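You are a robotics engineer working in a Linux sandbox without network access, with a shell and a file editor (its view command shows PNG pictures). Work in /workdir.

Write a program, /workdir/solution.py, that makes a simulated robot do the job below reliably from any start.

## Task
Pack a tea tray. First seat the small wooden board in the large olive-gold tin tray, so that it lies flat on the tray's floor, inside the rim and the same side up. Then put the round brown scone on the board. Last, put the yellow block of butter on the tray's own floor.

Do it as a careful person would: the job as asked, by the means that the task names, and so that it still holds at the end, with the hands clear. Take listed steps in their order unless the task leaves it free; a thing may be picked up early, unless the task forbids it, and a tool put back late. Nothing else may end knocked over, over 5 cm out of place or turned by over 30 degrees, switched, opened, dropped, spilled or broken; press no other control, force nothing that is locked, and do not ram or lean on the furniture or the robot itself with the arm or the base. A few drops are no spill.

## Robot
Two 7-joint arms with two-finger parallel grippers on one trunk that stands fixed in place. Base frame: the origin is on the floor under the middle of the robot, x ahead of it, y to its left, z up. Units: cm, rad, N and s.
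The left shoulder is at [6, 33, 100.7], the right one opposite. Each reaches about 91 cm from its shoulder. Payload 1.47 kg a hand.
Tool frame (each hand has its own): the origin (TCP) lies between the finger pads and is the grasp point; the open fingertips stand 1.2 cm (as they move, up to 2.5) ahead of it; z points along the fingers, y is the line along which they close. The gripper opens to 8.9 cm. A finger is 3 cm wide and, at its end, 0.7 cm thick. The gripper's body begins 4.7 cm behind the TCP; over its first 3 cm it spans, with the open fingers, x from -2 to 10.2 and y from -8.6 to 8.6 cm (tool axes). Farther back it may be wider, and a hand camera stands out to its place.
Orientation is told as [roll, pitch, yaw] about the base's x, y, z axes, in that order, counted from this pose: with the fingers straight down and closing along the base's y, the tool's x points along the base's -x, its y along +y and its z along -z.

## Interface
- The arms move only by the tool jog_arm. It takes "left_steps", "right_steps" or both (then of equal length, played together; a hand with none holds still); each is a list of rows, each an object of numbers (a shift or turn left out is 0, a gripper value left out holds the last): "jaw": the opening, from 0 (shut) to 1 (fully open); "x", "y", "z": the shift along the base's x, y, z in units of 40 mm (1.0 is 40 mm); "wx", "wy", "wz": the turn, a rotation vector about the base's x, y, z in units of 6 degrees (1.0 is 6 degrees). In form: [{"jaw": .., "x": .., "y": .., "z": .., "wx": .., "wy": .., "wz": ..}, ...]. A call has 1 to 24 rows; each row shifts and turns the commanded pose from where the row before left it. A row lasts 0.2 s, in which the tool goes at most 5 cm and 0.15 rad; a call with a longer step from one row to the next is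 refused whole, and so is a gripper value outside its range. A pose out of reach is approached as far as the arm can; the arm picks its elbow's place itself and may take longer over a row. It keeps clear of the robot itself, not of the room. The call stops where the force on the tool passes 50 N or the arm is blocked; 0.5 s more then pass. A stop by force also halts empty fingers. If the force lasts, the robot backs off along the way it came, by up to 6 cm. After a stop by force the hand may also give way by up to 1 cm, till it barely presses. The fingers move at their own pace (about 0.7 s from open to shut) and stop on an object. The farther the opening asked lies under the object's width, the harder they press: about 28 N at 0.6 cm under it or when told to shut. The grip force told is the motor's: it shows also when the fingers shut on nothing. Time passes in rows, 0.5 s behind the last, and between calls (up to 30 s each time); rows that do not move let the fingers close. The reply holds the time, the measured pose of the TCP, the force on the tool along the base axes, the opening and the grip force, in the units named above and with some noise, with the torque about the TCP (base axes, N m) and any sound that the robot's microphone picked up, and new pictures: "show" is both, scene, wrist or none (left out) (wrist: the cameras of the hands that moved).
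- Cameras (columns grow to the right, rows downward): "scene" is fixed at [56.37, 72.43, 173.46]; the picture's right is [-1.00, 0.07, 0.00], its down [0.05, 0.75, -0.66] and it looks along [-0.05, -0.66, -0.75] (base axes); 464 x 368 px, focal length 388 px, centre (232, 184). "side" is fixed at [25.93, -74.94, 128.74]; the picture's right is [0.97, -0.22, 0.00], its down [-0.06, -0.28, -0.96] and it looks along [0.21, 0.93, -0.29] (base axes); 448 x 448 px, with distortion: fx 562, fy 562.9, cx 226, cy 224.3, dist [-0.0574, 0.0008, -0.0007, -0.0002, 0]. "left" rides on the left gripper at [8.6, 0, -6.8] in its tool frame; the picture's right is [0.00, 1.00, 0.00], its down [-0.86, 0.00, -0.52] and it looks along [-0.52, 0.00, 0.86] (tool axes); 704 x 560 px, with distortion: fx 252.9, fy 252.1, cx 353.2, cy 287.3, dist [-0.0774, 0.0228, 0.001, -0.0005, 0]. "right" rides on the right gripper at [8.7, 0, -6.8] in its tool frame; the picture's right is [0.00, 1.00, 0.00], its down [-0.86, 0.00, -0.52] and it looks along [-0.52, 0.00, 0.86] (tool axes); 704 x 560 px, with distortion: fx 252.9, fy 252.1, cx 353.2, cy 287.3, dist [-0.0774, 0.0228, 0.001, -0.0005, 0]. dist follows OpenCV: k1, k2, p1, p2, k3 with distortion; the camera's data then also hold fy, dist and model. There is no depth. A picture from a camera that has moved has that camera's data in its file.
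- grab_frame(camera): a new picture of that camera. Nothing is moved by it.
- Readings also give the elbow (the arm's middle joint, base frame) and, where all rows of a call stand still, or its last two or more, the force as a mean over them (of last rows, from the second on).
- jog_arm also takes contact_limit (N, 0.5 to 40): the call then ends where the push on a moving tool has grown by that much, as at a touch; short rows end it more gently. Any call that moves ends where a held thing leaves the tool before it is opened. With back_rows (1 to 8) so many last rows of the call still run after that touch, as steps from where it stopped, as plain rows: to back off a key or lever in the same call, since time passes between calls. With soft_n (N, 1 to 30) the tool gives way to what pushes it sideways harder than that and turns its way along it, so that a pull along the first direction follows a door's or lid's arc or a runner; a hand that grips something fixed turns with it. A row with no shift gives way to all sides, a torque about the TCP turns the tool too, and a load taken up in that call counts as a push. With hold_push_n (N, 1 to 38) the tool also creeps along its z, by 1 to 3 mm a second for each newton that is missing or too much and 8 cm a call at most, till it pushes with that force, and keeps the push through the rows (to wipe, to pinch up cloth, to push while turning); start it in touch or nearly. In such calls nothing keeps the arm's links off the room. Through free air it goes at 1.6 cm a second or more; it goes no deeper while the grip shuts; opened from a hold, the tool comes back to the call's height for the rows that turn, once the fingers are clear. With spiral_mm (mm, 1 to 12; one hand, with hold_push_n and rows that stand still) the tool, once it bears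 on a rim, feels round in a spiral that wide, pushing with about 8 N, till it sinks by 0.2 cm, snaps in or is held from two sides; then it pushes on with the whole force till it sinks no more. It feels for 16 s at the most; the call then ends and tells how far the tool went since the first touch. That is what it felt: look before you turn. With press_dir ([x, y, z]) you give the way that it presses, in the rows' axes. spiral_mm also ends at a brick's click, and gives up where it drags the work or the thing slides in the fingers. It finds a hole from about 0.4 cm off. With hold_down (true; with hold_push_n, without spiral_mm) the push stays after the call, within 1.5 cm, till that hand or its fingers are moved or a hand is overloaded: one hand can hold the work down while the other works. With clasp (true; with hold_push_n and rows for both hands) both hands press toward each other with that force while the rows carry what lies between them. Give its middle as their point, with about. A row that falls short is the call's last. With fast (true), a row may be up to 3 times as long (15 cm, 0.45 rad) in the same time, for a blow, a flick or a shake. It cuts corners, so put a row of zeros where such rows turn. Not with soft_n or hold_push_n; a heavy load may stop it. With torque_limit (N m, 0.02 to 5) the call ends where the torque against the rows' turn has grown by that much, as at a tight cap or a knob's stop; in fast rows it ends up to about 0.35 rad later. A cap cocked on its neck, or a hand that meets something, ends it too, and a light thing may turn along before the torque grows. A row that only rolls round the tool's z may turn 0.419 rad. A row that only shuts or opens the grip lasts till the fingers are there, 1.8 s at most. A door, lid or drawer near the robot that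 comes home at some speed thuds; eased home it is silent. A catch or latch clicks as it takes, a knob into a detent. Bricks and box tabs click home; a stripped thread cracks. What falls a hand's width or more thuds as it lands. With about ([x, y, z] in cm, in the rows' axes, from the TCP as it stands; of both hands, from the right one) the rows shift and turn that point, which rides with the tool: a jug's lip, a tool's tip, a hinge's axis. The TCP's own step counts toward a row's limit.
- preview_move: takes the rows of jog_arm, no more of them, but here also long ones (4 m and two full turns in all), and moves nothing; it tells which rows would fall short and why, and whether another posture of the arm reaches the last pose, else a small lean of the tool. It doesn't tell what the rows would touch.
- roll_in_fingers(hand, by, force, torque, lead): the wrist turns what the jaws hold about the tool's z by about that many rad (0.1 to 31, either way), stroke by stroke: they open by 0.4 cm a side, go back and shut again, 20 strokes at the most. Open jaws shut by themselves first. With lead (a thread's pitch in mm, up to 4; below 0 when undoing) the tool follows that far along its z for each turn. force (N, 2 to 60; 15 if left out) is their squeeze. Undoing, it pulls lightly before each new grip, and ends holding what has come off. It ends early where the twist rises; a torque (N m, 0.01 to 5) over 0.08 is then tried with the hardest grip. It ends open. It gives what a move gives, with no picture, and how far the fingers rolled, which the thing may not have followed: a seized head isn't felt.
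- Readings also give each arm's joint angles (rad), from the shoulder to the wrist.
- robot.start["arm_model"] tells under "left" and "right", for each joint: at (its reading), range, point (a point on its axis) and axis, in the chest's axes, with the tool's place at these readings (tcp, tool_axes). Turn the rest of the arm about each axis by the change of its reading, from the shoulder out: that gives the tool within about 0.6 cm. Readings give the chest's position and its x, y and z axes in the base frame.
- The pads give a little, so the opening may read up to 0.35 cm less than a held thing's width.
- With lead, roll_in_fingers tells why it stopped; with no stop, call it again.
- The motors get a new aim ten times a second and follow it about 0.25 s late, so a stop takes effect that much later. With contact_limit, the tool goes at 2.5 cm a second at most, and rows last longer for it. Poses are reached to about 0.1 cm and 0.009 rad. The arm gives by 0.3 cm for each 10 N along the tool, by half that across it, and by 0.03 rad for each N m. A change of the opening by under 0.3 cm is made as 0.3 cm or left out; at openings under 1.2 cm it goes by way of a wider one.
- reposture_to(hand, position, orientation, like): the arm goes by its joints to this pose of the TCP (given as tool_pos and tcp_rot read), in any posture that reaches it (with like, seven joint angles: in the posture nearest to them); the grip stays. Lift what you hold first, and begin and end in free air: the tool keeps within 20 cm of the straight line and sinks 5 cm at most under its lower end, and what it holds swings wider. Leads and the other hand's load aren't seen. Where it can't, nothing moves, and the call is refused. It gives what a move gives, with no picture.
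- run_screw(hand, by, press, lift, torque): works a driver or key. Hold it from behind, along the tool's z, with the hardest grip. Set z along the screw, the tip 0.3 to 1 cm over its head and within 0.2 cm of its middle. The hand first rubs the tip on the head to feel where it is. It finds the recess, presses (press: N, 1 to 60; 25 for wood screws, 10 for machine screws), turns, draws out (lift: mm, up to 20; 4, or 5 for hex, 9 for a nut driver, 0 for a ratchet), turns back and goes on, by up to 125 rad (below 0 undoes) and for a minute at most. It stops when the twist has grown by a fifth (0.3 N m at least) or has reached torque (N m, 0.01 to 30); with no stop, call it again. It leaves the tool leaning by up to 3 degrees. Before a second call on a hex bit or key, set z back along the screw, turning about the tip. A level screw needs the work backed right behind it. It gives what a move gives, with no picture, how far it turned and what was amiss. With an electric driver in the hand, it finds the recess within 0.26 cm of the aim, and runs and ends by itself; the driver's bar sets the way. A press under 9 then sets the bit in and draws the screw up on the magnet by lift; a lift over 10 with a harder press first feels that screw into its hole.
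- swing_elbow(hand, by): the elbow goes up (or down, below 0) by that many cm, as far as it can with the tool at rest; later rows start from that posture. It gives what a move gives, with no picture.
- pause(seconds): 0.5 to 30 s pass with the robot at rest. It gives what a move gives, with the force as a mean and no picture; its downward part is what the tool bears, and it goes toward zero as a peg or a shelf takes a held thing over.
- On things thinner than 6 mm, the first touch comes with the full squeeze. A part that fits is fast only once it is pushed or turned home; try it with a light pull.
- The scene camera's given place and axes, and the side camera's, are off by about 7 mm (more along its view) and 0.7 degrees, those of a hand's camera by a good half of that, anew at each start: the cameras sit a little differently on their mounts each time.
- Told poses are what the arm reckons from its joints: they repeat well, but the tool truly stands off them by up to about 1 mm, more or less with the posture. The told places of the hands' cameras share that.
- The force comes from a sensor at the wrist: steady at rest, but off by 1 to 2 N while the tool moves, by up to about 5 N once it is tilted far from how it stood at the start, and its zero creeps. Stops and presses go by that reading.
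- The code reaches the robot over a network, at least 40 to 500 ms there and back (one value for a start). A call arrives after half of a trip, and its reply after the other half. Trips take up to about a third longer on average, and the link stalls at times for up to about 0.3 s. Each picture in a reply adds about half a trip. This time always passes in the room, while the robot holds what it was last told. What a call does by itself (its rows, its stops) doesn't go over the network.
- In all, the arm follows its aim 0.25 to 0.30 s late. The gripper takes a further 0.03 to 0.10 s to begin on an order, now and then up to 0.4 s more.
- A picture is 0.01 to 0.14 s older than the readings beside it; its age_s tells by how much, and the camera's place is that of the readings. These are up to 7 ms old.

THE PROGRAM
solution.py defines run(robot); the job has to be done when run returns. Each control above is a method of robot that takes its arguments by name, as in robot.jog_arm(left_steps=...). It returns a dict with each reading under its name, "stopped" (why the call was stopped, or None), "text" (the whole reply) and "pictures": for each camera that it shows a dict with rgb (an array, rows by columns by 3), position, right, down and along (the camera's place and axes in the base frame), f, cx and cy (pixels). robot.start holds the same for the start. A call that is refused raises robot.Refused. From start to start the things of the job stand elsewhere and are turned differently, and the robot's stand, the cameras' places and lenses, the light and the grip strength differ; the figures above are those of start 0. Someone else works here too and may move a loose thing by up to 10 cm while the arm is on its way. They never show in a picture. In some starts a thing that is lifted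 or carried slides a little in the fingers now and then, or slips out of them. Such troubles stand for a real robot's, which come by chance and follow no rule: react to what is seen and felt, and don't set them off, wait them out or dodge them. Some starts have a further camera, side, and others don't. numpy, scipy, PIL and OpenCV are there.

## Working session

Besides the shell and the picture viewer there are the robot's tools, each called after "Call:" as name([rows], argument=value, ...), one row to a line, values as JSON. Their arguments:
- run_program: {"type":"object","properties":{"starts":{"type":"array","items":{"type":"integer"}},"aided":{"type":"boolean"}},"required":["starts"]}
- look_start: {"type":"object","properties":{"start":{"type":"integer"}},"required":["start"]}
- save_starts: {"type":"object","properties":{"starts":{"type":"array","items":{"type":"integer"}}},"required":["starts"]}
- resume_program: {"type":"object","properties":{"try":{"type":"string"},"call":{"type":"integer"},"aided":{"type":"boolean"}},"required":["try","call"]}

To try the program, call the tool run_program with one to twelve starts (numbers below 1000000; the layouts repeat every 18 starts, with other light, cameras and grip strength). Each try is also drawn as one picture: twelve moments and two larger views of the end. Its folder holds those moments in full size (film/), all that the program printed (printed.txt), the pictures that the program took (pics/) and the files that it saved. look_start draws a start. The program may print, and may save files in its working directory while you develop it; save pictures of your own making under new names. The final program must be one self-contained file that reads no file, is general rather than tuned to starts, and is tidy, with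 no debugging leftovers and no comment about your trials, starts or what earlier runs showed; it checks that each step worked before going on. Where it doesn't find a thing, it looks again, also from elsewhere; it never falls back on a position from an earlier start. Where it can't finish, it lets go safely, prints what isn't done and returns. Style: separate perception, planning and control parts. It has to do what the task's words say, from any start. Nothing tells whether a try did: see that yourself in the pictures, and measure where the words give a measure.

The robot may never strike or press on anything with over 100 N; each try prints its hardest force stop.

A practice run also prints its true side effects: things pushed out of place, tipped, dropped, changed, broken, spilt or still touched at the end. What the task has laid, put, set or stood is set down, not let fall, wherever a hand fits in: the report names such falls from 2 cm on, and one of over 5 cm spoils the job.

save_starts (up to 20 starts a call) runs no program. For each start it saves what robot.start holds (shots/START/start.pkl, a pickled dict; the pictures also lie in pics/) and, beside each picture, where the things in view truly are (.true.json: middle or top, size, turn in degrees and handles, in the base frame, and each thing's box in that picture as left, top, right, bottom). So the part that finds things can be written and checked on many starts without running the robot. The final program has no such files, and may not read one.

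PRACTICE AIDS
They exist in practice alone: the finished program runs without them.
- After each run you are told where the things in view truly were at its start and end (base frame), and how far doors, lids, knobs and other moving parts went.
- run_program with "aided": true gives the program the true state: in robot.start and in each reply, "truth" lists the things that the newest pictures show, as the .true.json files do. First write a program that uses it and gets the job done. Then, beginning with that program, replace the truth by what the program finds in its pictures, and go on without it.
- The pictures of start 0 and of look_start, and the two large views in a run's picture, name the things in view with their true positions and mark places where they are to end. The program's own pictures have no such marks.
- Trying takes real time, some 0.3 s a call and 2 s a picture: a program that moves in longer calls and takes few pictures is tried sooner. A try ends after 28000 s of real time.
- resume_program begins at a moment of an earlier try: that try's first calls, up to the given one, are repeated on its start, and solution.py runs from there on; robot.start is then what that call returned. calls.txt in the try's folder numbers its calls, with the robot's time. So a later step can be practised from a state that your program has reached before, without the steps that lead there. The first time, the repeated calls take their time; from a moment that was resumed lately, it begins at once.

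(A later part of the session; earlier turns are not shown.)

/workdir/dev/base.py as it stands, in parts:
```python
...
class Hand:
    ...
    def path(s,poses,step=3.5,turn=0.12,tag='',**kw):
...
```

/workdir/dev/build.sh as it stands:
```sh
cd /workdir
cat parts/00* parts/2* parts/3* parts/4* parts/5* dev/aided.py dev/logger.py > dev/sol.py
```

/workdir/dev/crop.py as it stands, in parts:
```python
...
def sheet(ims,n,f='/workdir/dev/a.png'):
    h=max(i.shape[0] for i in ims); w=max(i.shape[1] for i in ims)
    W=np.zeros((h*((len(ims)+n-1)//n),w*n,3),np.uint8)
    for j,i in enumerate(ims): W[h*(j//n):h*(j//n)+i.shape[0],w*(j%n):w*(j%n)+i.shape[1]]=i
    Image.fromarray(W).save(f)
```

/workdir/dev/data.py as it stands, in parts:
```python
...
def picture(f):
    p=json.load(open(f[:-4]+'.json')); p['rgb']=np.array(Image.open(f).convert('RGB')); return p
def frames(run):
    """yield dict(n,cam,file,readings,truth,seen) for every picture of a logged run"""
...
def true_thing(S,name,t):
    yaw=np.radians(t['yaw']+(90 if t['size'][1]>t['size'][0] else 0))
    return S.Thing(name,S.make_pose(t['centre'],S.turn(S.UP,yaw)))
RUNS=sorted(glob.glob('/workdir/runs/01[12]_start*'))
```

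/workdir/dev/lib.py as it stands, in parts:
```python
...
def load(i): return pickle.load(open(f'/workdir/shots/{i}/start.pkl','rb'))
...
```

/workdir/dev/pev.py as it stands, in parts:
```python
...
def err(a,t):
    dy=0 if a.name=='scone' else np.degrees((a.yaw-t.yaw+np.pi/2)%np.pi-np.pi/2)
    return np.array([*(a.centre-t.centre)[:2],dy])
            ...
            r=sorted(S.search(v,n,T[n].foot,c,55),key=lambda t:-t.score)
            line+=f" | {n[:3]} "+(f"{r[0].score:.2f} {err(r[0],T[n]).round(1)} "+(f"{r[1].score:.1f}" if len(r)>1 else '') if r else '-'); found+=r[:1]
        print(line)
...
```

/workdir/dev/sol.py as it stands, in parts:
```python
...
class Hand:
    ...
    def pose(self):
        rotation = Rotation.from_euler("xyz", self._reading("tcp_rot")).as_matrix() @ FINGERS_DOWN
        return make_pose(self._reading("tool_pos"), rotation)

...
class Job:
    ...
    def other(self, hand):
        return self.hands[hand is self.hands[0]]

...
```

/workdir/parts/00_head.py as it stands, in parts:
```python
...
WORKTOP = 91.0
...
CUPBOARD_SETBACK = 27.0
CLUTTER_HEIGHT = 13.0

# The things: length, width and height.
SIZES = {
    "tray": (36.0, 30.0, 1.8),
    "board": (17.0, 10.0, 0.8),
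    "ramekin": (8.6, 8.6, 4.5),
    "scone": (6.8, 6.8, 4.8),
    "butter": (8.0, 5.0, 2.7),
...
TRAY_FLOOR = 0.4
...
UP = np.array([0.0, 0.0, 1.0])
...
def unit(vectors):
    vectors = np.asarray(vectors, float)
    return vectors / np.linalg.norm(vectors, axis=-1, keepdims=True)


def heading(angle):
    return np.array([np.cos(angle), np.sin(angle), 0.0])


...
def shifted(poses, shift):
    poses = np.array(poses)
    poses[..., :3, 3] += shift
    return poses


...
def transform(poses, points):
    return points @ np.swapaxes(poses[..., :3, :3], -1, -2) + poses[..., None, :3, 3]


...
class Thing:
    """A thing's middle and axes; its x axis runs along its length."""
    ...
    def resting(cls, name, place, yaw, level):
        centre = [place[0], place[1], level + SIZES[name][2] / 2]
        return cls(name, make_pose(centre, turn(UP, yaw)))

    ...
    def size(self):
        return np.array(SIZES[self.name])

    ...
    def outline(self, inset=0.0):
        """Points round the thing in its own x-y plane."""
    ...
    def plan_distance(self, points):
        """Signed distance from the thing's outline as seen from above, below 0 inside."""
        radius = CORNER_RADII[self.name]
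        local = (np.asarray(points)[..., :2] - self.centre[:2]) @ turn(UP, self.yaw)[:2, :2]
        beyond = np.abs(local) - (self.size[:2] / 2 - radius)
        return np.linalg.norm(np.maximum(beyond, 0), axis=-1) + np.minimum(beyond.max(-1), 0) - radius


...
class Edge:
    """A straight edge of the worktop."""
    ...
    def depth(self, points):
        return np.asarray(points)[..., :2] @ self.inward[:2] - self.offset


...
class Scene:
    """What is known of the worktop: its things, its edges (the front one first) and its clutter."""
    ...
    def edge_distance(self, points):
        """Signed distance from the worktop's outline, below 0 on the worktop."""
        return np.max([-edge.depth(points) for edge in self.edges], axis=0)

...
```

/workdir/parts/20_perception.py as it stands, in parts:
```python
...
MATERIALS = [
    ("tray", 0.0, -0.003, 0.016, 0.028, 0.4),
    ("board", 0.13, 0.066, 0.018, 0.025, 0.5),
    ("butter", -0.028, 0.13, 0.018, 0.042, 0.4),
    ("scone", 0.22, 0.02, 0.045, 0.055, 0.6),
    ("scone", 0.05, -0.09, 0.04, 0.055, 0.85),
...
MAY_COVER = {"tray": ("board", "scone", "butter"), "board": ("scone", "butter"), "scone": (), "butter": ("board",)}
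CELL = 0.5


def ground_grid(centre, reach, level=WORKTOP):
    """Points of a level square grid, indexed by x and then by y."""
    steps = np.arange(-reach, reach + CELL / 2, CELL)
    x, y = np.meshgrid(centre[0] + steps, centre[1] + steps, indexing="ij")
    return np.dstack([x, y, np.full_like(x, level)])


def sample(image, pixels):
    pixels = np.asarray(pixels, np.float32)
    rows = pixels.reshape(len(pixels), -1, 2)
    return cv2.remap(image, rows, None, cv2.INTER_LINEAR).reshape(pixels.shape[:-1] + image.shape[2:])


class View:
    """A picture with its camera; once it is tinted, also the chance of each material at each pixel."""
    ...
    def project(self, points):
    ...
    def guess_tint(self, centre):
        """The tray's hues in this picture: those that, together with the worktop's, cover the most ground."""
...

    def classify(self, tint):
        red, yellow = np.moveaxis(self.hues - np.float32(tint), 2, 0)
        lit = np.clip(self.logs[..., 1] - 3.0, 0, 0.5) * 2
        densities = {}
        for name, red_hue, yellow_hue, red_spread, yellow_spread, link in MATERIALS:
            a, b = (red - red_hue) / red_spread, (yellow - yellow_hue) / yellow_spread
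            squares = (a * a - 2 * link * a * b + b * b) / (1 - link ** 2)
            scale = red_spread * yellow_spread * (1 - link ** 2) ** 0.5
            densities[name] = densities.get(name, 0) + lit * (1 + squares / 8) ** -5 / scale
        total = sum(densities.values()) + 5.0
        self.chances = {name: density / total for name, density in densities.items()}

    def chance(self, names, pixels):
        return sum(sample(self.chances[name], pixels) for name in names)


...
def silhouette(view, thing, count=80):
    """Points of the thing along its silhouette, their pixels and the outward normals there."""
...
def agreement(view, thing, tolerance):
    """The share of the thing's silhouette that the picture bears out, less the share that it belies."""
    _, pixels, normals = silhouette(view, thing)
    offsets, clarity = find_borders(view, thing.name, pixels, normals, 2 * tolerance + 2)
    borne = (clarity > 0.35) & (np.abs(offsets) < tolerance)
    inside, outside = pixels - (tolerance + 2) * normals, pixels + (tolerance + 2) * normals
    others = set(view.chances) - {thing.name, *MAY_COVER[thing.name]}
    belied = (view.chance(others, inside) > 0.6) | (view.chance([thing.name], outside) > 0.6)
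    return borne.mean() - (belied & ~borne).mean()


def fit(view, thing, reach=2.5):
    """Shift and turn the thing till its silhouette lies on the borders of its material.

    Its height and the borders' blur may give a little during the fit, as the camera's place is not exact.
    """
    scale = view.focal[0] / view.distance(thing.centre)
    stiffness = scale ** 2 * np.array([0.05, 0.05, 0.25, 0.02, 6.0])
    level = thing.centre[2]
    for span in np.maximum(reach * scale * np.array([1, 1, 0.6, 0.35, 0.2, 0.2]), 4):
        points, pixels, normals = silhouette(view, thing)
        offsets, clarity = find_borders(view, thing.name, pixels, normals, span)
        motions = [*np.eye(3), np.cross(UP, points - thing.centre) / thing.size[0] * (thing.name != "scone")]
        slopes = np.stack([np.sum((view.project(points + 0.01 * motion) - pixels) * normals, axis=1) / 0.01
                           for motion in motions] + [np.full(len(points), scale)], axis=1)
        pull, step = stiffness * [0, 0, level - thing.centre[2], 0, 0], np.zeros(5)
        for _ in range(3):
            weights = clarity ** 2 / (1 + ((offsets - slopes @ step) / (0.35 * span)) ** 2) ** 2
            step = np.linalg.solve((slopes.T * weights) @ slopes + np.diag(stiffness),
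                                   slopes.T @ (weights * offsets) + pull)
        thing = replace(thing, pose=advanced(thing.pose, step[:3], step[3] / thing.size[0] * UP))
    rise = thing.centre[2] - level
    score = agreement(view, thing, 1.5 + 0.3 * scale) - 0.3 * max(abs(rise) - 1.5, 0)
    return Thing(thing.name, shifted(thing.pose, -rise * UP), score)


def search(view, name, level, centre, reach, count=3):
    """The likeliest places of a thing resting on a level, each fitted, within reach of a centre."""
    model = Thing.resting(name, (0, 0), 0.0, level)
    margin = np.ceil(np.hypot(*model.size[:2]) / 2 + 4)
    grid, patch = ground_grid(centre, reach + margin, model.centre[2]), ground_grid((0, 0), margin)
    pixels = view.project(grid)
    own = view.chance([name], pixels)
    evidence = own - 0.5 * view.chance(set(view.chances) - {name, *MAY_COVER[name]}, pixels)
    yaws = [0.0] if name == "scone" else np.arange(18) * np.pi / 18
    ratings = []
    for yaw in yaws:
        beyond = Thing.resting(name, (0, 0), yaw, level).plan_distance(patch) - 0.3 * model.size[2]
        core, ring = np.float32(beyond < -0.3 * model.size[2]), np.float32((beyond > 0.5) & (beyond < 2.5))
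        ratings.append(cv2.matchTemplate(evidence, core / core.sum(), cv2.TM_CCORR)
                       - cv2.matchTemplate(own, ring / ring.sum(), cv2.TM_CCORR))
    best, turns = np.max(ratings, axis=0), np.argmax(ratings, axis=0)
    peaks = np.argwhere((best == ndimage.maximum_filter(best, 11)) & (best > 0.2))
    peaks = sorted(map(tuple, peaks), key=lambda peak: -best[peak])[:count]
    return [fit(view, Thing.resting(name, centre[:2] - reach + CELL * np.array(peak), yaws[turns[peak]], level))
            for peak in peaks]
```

```bash
cd /workdir && cat > /tmp/t.py <<'EOF'
import sys; sys.path[:0]=['/workdir/dev']
from pev import *
res=pickle.load(open('/workdir/dev/res.pkl','rb'))
def curve(v):
    dark=np.clip((3.9-v.logs[335:400,:,1])/0.6,0,1); g=np.diff(dark,axis=1)
    c=-np.fft.irfft((np.fft.rfft(g,2*g.shape[1],axis=1)**2).sum(0))
    axis=np.arange(len(c))/2+0.5-v.principal[0]; k=np.abs(axis)<30
    return axis[k],c[k]/ (g**2).sum()
rows=[]
for run in RUNS:
    acc={}; each={}
    for f in frames(run):
        if f['cam'] in('left','right'):
            a,c=curve(S.View(picture(f['file']))); acc[f['cam']]=acc.get(f['cam'],0)+c; each.setdefault(f['cam'],[]).append((a[c.argmax()],c.max()))
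    for cam in acc:
        o=a[acc[cam].argmax()]; e=np.array(each[cam])
        L={k:[round(r[4],2) for r in res[k] if r[0]==run[-2:] and cam in r[1] and r[2]>.5] for k in [('butter','ready'),('butter','entered'),('scone','ready')]}
        print(run[-2:],cam[0],'axis %.1f'%o,'first3',e[:3,0],'spread %.1f'%np.std(e[:,0]),'cm %.2f'%(o/253*11),*[list(map(float,x)) for x in L.values()])
        rows+=[(o,x) for x in L['butter','ready']]
r=np.array(rows); k=np.linalg.lstsq(np.c_[r[:,0],r[:,0]*0+1],r[:,1],rcond=None)[0]; print(k*[253,1],np.abs(r[:,1]-k[0]*r[:,0]).max())
EOF
python3 /tmp/t.py
```

```text
10 r axis 3.8 first3 [3.8 3.3 2.8] spread 0.4 cm 0.17 [] [] [0.21]
10 l axis -4.7 first3 [-4.7 -4.7 -5.2] spread 2.5 cm -0.20 [-0.17, -0.17, -0.15] [-0.12] [-0.07]
12 r axis -2.7 first3 [-9.2 -3.2 -3.2] spread 1.8 cm -0.12 [] [] []
12 l axis 6.8 first3 [5.8 6.8 6.8] spread 1.7 cm 0.30 [0.26, 0.25] [0.24, 0.49, 0.12, 0.12] [0.48, 0.58]
11 r axis 8.3 first3 [8.8 8.3 7.8] spread 0.6 cm 0.36 [] [] [0.33]
11 l axis -2.2 first3 [-2.2 -2.2 -2.2] spread 0.4 cm -0.10 [0.06] [0.03, -0.04] []
13 r axis 3.8 first3 [11.8  4.3  3.8] spread 2.3 cm 0.17 [] [] [0.15]
13 l axis -5.7 first3 [ 8.3 -5.2 -5.7] spread 4.6 cm -0.25 [-0.14, -0.1] [-0.1, -0.24] []
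14 r axis -6.2 first3 [-6.2 -6.2  1.3] spread 3.8 cm -0.27 [] [] [-0.3]
14 l axis 2.8 first3 [7.8 2.8 2.3] spread 2.7 cm 0.12 [0.24] [0.23, 0.21] []
15 r axis 12.3 first3 [11.3 12.3 11.8] spread 0.9 cm 0.53 [] [] [0.46]
15 l axis -1.2 first3 [-1.2 -1.2 -1.7] spread 0.2 cm -0.05 [-0.13] [-0.09, -0.17] []
16 r axis 5.8 first3 [6.3 5.8 5.3] spread 0.8 cm 0.25 [] [] [0.3]
16 l axis 9.3 first3 [9.3 9.3 8.8] spread 4.1 cm 0.40 [0.38] [0.44, 0.46] [0.43]
17 r axis -10.2 first3 [-10.2 -10.2  -4.2] spread 5.6 cm -0.44 [] [] [-0.54]
17 l axis 5.8 first3 [-18.7   5.8   5.8] spread 6.1 cm 0.25 [0.21] [0.18, 0.14] []
18 r axis 7.8 first3 [ 21.8   7.8 -16.7] spread 10.4 cm 0.34 [] [] [0.2]
18 l axis -4.7 first3 [-0.7 -5.2 -5.2] spread 1.1 cm -0.20 [-0.15] [-0.13, -0.05] []
19 r axis -4.2 first3 [-2.2 -4.2 -3.7] spread 2.4 cm -0.18 [] [] [-0.15]
19 l axis 7.3 first3 [7.3 6.8 6.8] spread 0.2 cm 0.32 [0.5] [0.43, 0.36] []
20 r axis 0.8 first3 [-8.2  0.8  0.8] spread 8.2 cm 0.03 [] [] [0.05]
20 l axis 2.3 first3 [9.3 2.8 2.3] spread 1.7 cm 0.10 [-0.16] [-0.0, 0.03] []
21 r axis 3.3 first3 [3.8 3.3 3.3] spread 2.4 cm 0.14 [] [] [0.21]
21 l axis -1.7 first3 [-1.7 -1.7 -1.7] spread 2.2 cm -0.07 [-0.05] [-0.04, -0.1] []
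22 r axis -7.7 first3 [-8.2 -7.2 -0.2] spread 3.6 cm -0.33 [] [] [-0.48]
22 l axis 2.3 first3 [2.8 2.3 2.3] spread 3.4 cm 0.10 [-0.09] [-0.08] []
23 r axis -2.7 first3 [-14.2  -2.7  -2.7] spread 3.1 cm -0.12 [] [] [-0.03]
23 l axis 18.3 first3 [ 8.3 17.8 17.8] spread 4.1 cm 0.80 [0.63] [0.61, 0.68] []
[8.92 0.02] 0.24266599371915615
```

```bash
cd /workdir && python3 - <<'EOF'
p='parts/20_perception.py'; s=open(p).read()
s=s.replace("np.array([0.05, 0.05, 0.25, 0.02, 6.0])","np.array([0.05, 0.05, 2.5, 0.02, 6.0])")
s=s.replace('''    rise = thing.centre[2] - level
    score = agreement(view, thing, 1.5 + 0.3 * scale) - 0.3 * max(abs(rise) - 1.5, 0)
    return Thing(thing.name, shifted(thing.pose, -rise * UP), score)
''','''    score = agreement(view, thing, 1.5 + 0.3 * scale) - foreign_share(view, thing)
    return Thing(thing.name, shifted(thing.pose, (level - thing.centre[2]) * UP), score)
''')
s=s.replace('''def fit(''','''def inner_pixels(view, thing):
    """Pixels spread over the thing's silhouette, short of its border."""
    points = silhouette(view, thing, 24)[0]
    return view.project(thing.centre + np.array([0.3, 0.55, 0.75])[:, None, None] * (points - thing.centre))


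def foreign_share(view, thing):
    """The share of the thing's silhouette in which a material shows that ought to be hidden by it."""
    return view.chance(materials_behind(thing.name), inner_pixels(view, thing)).mean()


def fit(''')
s=s.replace('''    others = set(view.chances) - {thing.name, *MAY_COVER[thing.name]}
    belied = (view.chance(others, inside) > 0.6)''','''    belied = (view.chance(materials_behind(thing.name), inside) > 0.6)''')
s=s.replace("view.chance(set(view.chances) - {name, *MAY_COVER[name]}, pixels)","view.chance(materials_behind(name), pixels)")
s=s.replace('''def ground_grid(centre, reach, level=WORKTOP):
    """Points of a level square grid, indexed by x and then by y."""
    steps = np.arange(-reach, reach + CELL / 2, CELL)''','''def materials_behind(name):
    return {row[0] for row in MATERIALS} - {name, *MAY_COVER[name]}


def ground_grid(centre, reach, level=WORKTOP, cell=CELL):
    """Points of a level square grid, indexed by x and then by y."""
    steps = np.arange(-reach, reach + cell / 2, cell)''')
s=s.replace('''    def classify(self''','''    def finger_symmetry(self, columns):
        """How well the dark fingertips of a hand's picture mirror each other about each of these columns."""
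        tips = slice(int(0.6 * len(self.logs)), int(0.715 * len(self.logs)))
        borders = np.diff(np.clip((3.9 - self.logs[tips, :, 1]) / 0.6, 0, 1), axis=1)
        matches = -np.fft.irfft(np.sum(np.fft.rfft(borders, 2 * borders.shape[1], axis=1) ** 2, axis=0))
        return np.interp(columns, np.arange(len(matches)) / 2 + 0.5, matches) / (np.sum(borders ** 2) + 1)

    def classify(self''')
s+='''

def support_level(view, thing, things):
    """The height of what lies under a thing's middle."""
    for name, rise in (("ramekin", SIZES["ramekin"][2]), ("board", SIZES["board"][2]), ("tray", TRAY_FLOOR)):
        under = things.get(name)
        if under and name != thing.name and under.foot < thing.foot + 0.8 and under.plan_distance(thing.centre) < 0:
            if under.foot + rise < thing.foot + 1.5:
                return under.foot + rise
    around = view.project(transform(thing.pose, thing.outline(-1.5) - thing.size[2] / 2 * UP))
    on_mat = thing.name != "tray" and view.chance(["mat"], around).mean() > view.chance(["worktop"], around).mean()
    return WORKTOP + MAT_THICKNESS * on_mat


def locate(name, views, things, centre, reach):
    """The thing as the best of the views shows it within reach of a centre, or None."""
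    levels = [WORKTOP + TRAY_FLOOR] + [WORKTOP + SIZES["ramekin"][2]] * (name == "board")
    found = [(thing.score - 0.005 * view.distance(thing.centre), thing, view)
             for view, level in product(views, levels) for thing in search(view, name, level, centre, reach)]
    for _, thing, view in sorted(found, key=lambda entry: -entry[0])[:2]:
        level = thing.foot if thing.foot > WORKTOP + 2 else support_level(view, thing, things)
        thing = fit(view, Thing.resting(name, thing.centre, thing.yaw, level), 1.5)
        if thing.score > LEAST_SCORE:
            return thing
    return None


def find_edges(views, things):
    """The worktop's straight edges toward the robot, the front one first."""
    centre, reach = things["tray"].centre, 60
    grid = ground_grid(centre, reach)
    maps = []
    for view in views:
        pixels = view.project(grid)
        colours = sample(cv2.GaussianBlur(view.logs, (0, 0), 1.2), pixels)
        clear = 1 - view.chance(["tray", "board", "mat"], pixels)
        maps.append((colours, np.dstack([view.chance(["worktop"], pixels), clear * (colours[..., 0] > 1)])))
    lines = []
    for angle in np.arctan2(centre[1], centre[0]) + np.radians(np.arange(-70, 70.1, 1)):
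        inward, upright = heading(angle), cv2.getRotationMatrix2D((reach / CELL,) * 2, -np.degrees(angle), 1)
        evidence = 0
        for pair in maps:
            colours, (worktop, clear) = (cv2.warpAffine(pair[0], upright, grid.shape[:2]),
                                         np.moveaxis(cv2.warpAffine(pair[1], upright, grid.shape[:2]), 2, 0))
            change = np.abs(colours - np.roll(colours, -2, axis=0)).max(axis=2)
            evidence = np.maximum(evidence, np.clip(change / 0.05 - 0.8, 0, 1) * np.roll(clear, 2, axis=0)
                                  * np.roll(worktop, -2, axis=0) * np.roll(worktop, -4, axis=0))
        lengths = CELL * evidence.sum(axis=1)
        offsets = centre @ inward - reach + CELL * np.arange(len(lengths))
        nearest = min(thing.centre @ inward for thing in things.values())
        lengths[(offsets > nearest - 3) | (offsets < nearest - 30)] = 0
        lines.append((lengths.max(), Edge(inward, offsets[lengths.argmax()])))
    edges = []
    for length, edge in sorted(lines, key=lambda line: -line[0]):
        if length > 18 and all(edge.inward @ other.inward < np.cos(0.5) for other in edges):
            edges.append(edge)
    return sorted(edges, key=lambda edge: -edge.offset)


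class Clutter:
    """Whatever else stands on the worktop: all the space over it that no view has shown to be empty."""
    REACH, HEIGHT, HEADROOM = 70, 22, 12

    def __init__(self, centre):
        ground = ground_grid(centre, self.REACH, WORKTOP + 0.5, 1.0)
        self.voxels = ground[:, :, None] + np.arange(self.HEIGHT)[:, None] * UP
        self.empty = np.zeros(self.voxels.shape[:3], bool)
        self.distances = None

    def carve(self, view, things):
        clear = np.uint8(sum(view.chances[name] for name in ("worktop", "mat", "tray")) > 0.5)
        for thing in things.values():
            _, pixels, normals = silhouette(view, thing)
            pixels = pixels + normals * view.focal[0] / view.distance(thing.centre)
            if pixels.min() > -900:
                cv2.fillPoly(clear, [np.int32(pixels.round())], 1)
        steep = unit(view.position - self.voxels)[..., 2] > 0.5
        self.empty |= steep & (sample(clear, view.project(self.voxels)) > 0)

    def update(self, edge_distance):
        standing = ndimage.binary_opening(~self.empty[..., 0] & (edge_distance(self.voxels[:, :, 0]) < -1), np.ones((3, 3)))
        filled = np.logical_and.accumulate(~self.empty, axis=2) & standing[..., None]
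        filled = np.pad(filled, [(0, 0), (0, 0), (0, self.HEADROOM)])
        self.distances = np.where(filled, 0.5 - ndimage.distance_transform_edt(filled),
                                  ndimage.distance_transform_edt(~filled) - 0.5)

    def distance(self, points):
        places = np.moveaxis(points - self.voxels[0, 0, 0], -1, 0)
        return ndimage.map_coordinates(self.distances, places, order=1, mode="nearest")


class Eyes:
    """Makes views of pictures, and learns each camera's tint and how a hand's camera sits on its mount."""
    SHIFTS, FINGER_DEPTH = np.arange(-25, 25.1, 0.5), 10.5

    def __init__(self):
        self.tints, self.symmetries = {}, {}

    def view(self, camera, picture, centre):
        view = View(picture)
        if camera in ("left", "right"):
            symmetry = view.finger_symmetry(view.principal[0] + self.SHIFTS).clip(0) ** 2
            self.symmetries[camera] = self.symmetries.get(camera, 0) + symmetry
            shift = self.SHIFTS[np.argmax((self.symmetries[camera] + 0.05) * np.exp(-(self.SHIFTS / 25) ** 2))]
            view.position -= shift / view.focal[0] * self.FINGER_DEPTH * view.axes[0]
        tint = self.tints[camera] if camera in self.tints else view.guess_tint(centre)
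        view.classify(tint)
        if camera not in self.tints:
            tray = locate("tray", [view], {}, centre, 55)
            if tray and tray.score > 0.6:
                pixels = inner_pixels(view, tray)
                self.tints[camera] = np.median(sample(view.hues, pixels)[view.chance(["tray"], pixels) > 0.5], axis=0)
                view.classify(self.tints[camera])
        return view
'''
s=s.replace("CELL = 0.5\n","LEAST_SCORE = 0.4\nCELL = 0.5\n")
open(p,'w').write(s)
p='parts/00_head.py'; s=open(p).read()
s=s.replace("CLUTTER_HEIGHT = 13.0\n","MAT_THICKNESS = 0.6\n")
open(p,'w').write(s)
EOF
sh dev/build.sh; cat > dev/pev3.py <<'EOF'
import sys; sys.path[:0]=['/workdir/dev']
from pev import *
ims=[]
for run in RUNS:
    eyes=S.Eyes(); F=list(frames(run)); t0=time.time()
    st=[eyes.view(f['cam'],picture(f['file']),np.array([55,0,91.])) for f in F if f['n']==0]
    tray=S.locate('tray',st,{},np.array([55,0,91.]),55); t1=time.time(); conf=list(eyes.tints)
    O=[f for f in F if f['n']>0 and f['cam']!='scene'][:2]; T={n:true_thing(S,n,t) for n,t in O[1]['truth'].items()}
    line=f"{run[-2:]} {len(conf)} {tray and err(tray,T['tray']).round(1)}"
    V=[eyes.view(f['cam'],picture(f['file']),tray.centre) for f in O]; things={}
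    for n in ('tray','board','scone','butter'):
        t=S.locate(n,V,things,tray.centre,55)
        line+=f" | {n[:3]} "+(f"{t.score:.2f} {np.linalg.norm(t.centre-T[n].centre):.1f} z{t.foot-T[n].foot:.1f}" if t else '-')
        if t: things[n]=t
    t2=time.time(); E=S.find_edges(V,things); b=T['board']; t3=time.time()
    for e in E:
        n=b.pose[:3,:3].T@e.inward; line+=f" | {np.degrees(np.arctan2(n[1],n[0])):.1f} {e.depth(b.centre):.1f}"
    print(line)
    things['ramekin']=S.Thing.resting('ramekin',things['board'].centre,0,91)
    C=S.Clutter(tray.centre); sc=S.Scene(things,E)
    for v in V: C.carve(v,things)
    C.update(sc.edge_distance)
    h=(C.distances<0).sum(2)[::-1,::-1]; im=cv2.applyColorMap(np.uint8(h*11),cv2.COLORMAP_VIRIDIS)[...,::-1].copy(); P=C.voxels[::-1,::-1,0]
    im[sc.edge_distance(P)>0]=30
    for t in things.values(): im[np.abs(t.plan_distance(P))<.5]=255
    ims.append(cv2.resize(im[15:115],None,fx=2.4,fy=2.4,interpolation=cv2.INTER_NEAREST))
print(t1-t0,t2-t1,t3-t2,time.time()-t3); sheet(ims[:12],4)
EOF
python3 dev/pev3.py
```

```text
10 2 [-0.4 -0.1 -0.3] | tra 0.92 0.3 z0.0 | boa 0.91 0.2 z0.0 | sco 0.81 0.6 z0.0 | but 0.99 0.4 z0.0 | -0.4 17.9 | 28.6 47.4 | -43.4 8.5
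12 3 [-1.4  0.7 -0. ] | tra 0.86 0.3 z0.0 | boa 0.60 0.5 z0.0 | sco 0.77 0.6 z0.0 | but 0.86 0.4 z0.0 | 0.1 18.7 | 30.1 50.5 | -45.9 8.4
11 3 [-0.9  0.2  0.3] | tra 0.96 0.4 z0.0 | boa 0.84 1.0 z0.0 | sco 0.78 0.5 z0.0 | but - | 0.1 17.5 | -43.9 7.8
13 3 [-0.9 -0.2  0.4] | tra 0.91 0.4 z0.0 | boa 0.66 5.0 z-4.5 | sco 0.59 0.4 z0.0 | but 0.56 0.4 z0.0 | 0.1 17.7 | -30.9 5.5 | 29.1 45.4
14 3 [-1.9  0.6  0.2] | tra 0.90 0.1 z0.0 | boa 0.67 5.0 z-4.5 | sco 0.96 0.2 z0.0 | but 0.91 0.6 z0.0 | -0.2 18.0 | 29.8 45.3 | -44.2 7.9
15 3 [ 0.5 -0.3 -0.5] | tra 0.92 0.4 z0.0 | boa 0.89 0.1 z0.0 | sco 0.92 0.4 z0.0 | but 0.79 0.4 z0.0 | 0.3 18.6 | -30.7 5.6 | 29.3 49.5
16 2 [-0.3  0.6  0.3] | tra 1.00 0.7 z0.0 | boa 0.66 4.8 z-4.5 | sco 0.81 0.2 z0.0 | but 0.87 0.6 z0.0 | 0.4 19.1 | -30.6 6.0
17 1 [-0.3  1.1 -0.7] | tra 0.94 0.1 z0.0 | boa 0.80 4.8 z-4.5 | sco 0.76 0.8 z0.0 | but 0.72 0.4 z0.0 | -1.8 16.7 | 28.2 51.5 | -37.8 7.1
18 3 [-0.2 -0.2  0.4] | tra 0.97 0.4 z0.0 | boa 0.82 4.9 z-4.5 | sco 0.98 0.3 z0.0 | but 0.80 0.2 z0.0 | -0.9 17.3 | 29.1 51.1 | -46.9 8.6
19 4 [-0.7  0.3 -0.2] | tra 0.82 0.2 z0.0 | boa 0.65 4.9 z-4.5 | sco 0.91 0.4 z0.0 | but 0.85 0.7 z0.0 | 0.1 18.6 | -30.9 5.9 | 29.1 46.7
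20 4 [-0.5  0.2  0.3] | tra 0.91 0.7 z0.0 | boa 0.74 5.0 z-4.5 | sco 0.64 0.6 z0.0 | but 0.55 0.5 z0.0 | 0.5 18.9 | -30.5 5.9 | 29.5 51.7
21 4 [-0.7  0.7  0.2] | tra 0.99 0.5 z0.0 | boa 0.68 5.0 z-4.5 | sco 0.84 0.3 z0.0 | but 0.84 0.7 z0.0 | -0.0 18.1 | -31.0 5.4
22 2 [-0.3 -0.5 -0.8] | tra 0.90 0.4 z0.0 | boa 0.95 0.4 z0.0 | sco 0.96 0.4 z0.0 | but 0.95 0.5 z0.0 | -0.5 17.7 | 28.5 46.2 | -44.5 8.4
23 3 [-0.2  0.5  0.1] | tra 0.99 0.6 z0.0 | boa 0.89 0.6 z0.0 | sco 0.94 0.2 z0.0 | but 0.95 1.0 z0.0 | -0.1 18.0 | -30.1 6.0 | 29.9 43.5
0.6524202823638916 0.640005350112915 0.8400824069976807 0.1526637077331543
```

View /workdir/dev/a.png

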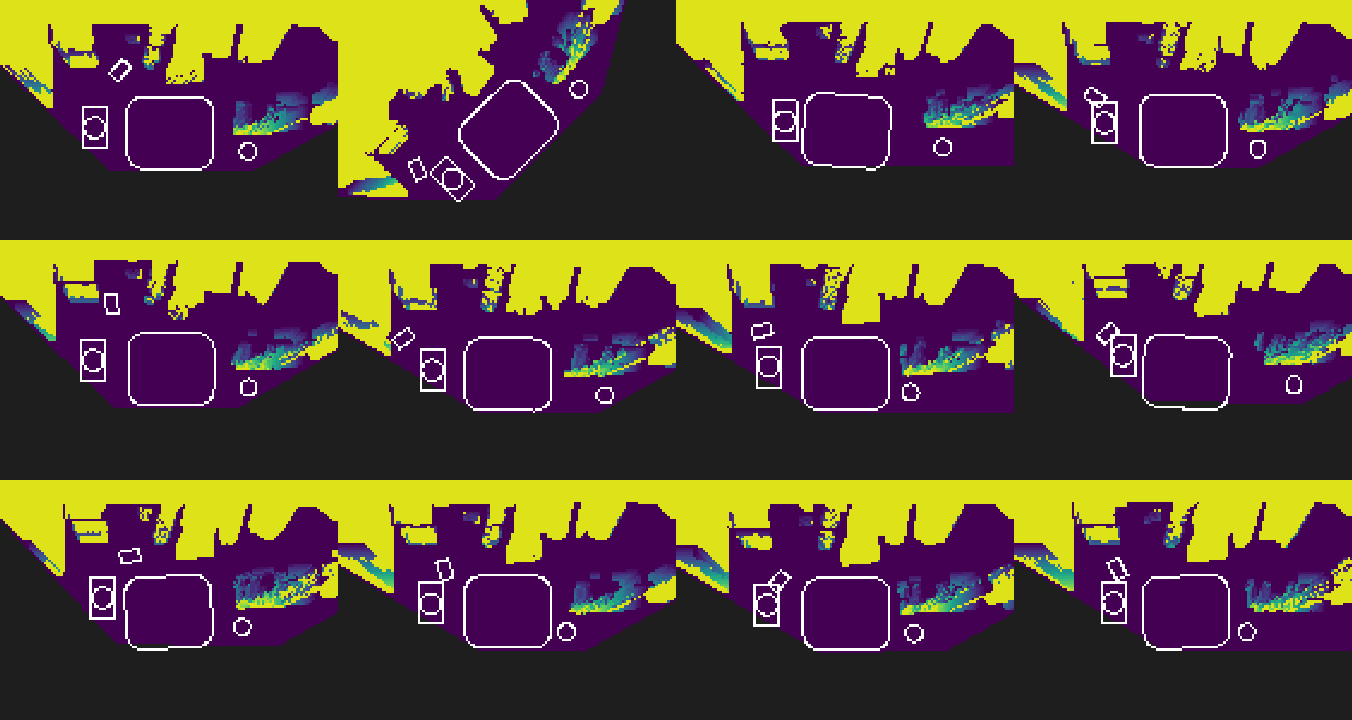

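```bash
cd /workdir; ls; ls parts dev; wc -l parts/* dev/*.py; cat parts/00_head.py
```

```text
dev
parts
pics
runs
shots
solution.py
start0
dev:
a.png
aided.py
b.png
base.py
build.sh
cols.pkl
colstat.py
crop.py
data.py
dbg.py
events.py
fake.py
kin.py
lib.py
logger.py
pev.py
pev2.py
pev3.py
res.pkl
scenes0.png
scenes1.png
sol.py
solution_aided_v1.py
summ.py

parts:
00_head.py
20_perception.py
30_planning.py
35_moves.py
40_control.py
50_job.py
   182 parts/00_head.py
   320 parts/20_perception.py
   228 parts/30_planning.py
   228 parts/35_moves.py
   120 parts/40_control.py
   157 parts/50_job.py
    31 dev/aided.py
    43 dev/base.py
    39 dev/colstat.py
    14 dev/crop.py
    21 dev/data.py
     8 dev/dbg.py
     9 dev/events.py
    19 dev/fake.py
    37 dev/kin.py
    27 dev/lib.py
    40 dev/logger.py
    28 dev/pev.py
    30 dev/pev2.py
    27 dev/pev3.py
  1306 dev/sol.py
   936 dev/solution_aided_v1.py
    15 dev/summ.py
  3865 total
"""Pack a tea tray: the board into the tray, the scone onto the board, the butter beside it.

The file has four parts: perception (pictures to things), planning (things to paths),
control (paths to robot calls) and the job itself. Units are cm, rad and N, in the base frame.
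"""
from dataclasses import dataclass, field, replace
from itertools import product

import cv2
import numpy as np
from scipy import ndimage
from scipy.spatial.transform import Rotation

# The room: the worktop's height, and the wall cupboards over its back part.
WORKTOP = 91.0
CUPBOARD_RISE = 33.5
CUPBOARD_SETBACK = 27.0
MAT_THICKNESS = 0.6

# The things: length, width and height.
SIZES = {
    "tray": (36.0, 30.0, 1.8),
    "board": (17.0, 10.0, 0.8),
    "ramekin": (8.6, 8.6, 4.5),
    "scone": (6.8, 6.8, 4.8),
    "butter": (8.0, 5.0, 2.7),
}
CORNER_RADII = {"tray": 7.0, "board": 0.0, "ramekin": 4.3, "scone": 3.4, "butter": 0.0}
TRAY_FLOOR = 0.4
TRAY_WALL = 1.5

# The hand.
FULL_OPENING = 8.9
FINGER_HALF_WIDTH = 1.5
FINGERS_DOWN = np.diag([-1.0, 1.0, -1.0])

UP = np.array([0.0, 0.0, 1.0])


class Trouble(Exception):
    """A step did not work out; the message says how."""


# ======================================================================================
# Geometry
# ======================================================================================

def unit(vectors):
    vectors = np.asarray(vectors, float)
    return vectors / np.linalg.norm(vectors, axis=-1, keepdims=True)


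def heading(angle):
    return np.array([np.cos(angle), np.sin(angle), 0.0])


def turn(axis, angle):
    return Rotation.from_rotvec(np.asarray(axis) * angle).as_matrix()


def axes_from(z, x):
    """The rotation whose z axis is z and whose x axis lies nearest to x."""
    z = unit(z)
    x = unit(x - z * np.dot(x, z))
    return np.stack([x, np.cross(z, x), z], axis=1)


def make_pose(position, rotation):
    pose = np.eye(4)
    pose[:3, :3], pose[:3, 3] = rotation, position
    return pose


def shifted(poses, shift):
    poses = np.array(poses)
    poses[..., :3, 3] += shift
    return poses


def backed(poses, distance):
    """Poses drawn back along their own z axis."""
    return shifted(poses, -distance * poses[..., :3, 2])


def transform(poses, points):
    return points @ np.swapaxes(poses[..., :3, :3], -1, -2) + poses[..., None, :3, 3]


def difference(start, goal):
    """The shift and the rotation vector that lead from one pose to another."""
    rotation = goal[..., :3, :3] @ np.swapaxes(start[..., :3, :3], -1, -2)
    return goal[..., :3, 3] - start[..., :3, 3], Rotation.from_matrix(rotation).as_rotvec()


def advanced(poses, shift, rotation_vector):
    poses = shifted(poses, shift)
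    poses[..., :3, :3] = Rotation.from_rotvec(rotation_vector).as_matrix() @ poses[..., :3, :3]
    return poses


@dataclass(frozen=True)
class Thing:
    """A thing's middle and axes; its x axis runs along its length."""
    name: str
    pose: np.ndarray
    score: float = 1.0

    @classmethod
    def resting(cls, name, place, yaw, level):
        centre = [place[0], place[1], level + SIZES[name][2] / 2]
        return cls(name, make_pose(centre, turn(UP, yaw)))

    @property
    def size(self):
        return np.array(SIZES[self.name])

    @property
    def centre(self):
        return self.pose[:3, 3]

    @property
    def yaw(self):
        return np.arctan2(self.pose[1, 0], self.pose[0, 0])

    @property
    def tilt(self):
        return np.arccos(min(1.0, abs(self.pose[2, 2])))

    @property
    def half_height(self):
        return np.abs(self.pose[2, :3]) @ self.size / 2

    @property
    def foot(self):
        return self.centre[2] - self.half_height

    @property
    def top(self):
        return self.centre[2] + self.half_height

    def outline(self, inset=0.0):
        """Points round the thing in its own x-y plane."""
        radius = max(CORNER_RADII[self.name] - inset, 0.0)
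        half = self.size[:2] / 2 - inset - radius
        angles = np.linspace(0, np.pi / 2, 7 if radius else 1)
        return np.array([[*(half * signs), 0.0] + radius * heading(quarter * np.pi / 2 + angle)
                         for quarter, signs in enumerate([(1, 1), (-1, 1), (-1, -1), (1, -1)])
                         for angle in angles])

    def plan_distance(self, points):
        """Signed distance from the thing's outline as seen from above, below 0 inside."""
        radius = CORNER_RADII[self.name]
        local = (np.asarray(points)[..., :2] - self.centre[:2]) @ turn(UP, self.yaw)[:2, :2]
        beyond = np.abs(local) - (self.size[:2] / 2 - radius)
        return np.linalg.norm(np.maximum(beyond, 0), axis=-1) + np.minimum(beyond.max(-1), 0) - radius


@dataclass(frozen=True)
class Edge:
    """A straight edge of the worktop."""
    inward: np.ndarray
    offset: float

    def depth(self, points):
        return np.asarray(points)[..., :2] @ self.inward[:2] - self.offset


@dataclass
class Scene:
    """What is known of the worktop: its things, its edges (the front one first) and its clutter."""
    things: dict = field(default_factory=dict)
    edges: list = field(default_factory=list)
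    clutter_distance: object = None

    def edge_distance(self, points):
        """Signed distance from the worktop's outline, below 0 on the worktop."""
        return np.max([-edge.depth(points) for edge in self.edges], axis=0)

    @property
    def tray_floor(self):
        return self.things["tray"].foot + TRAY_FLOOR
```

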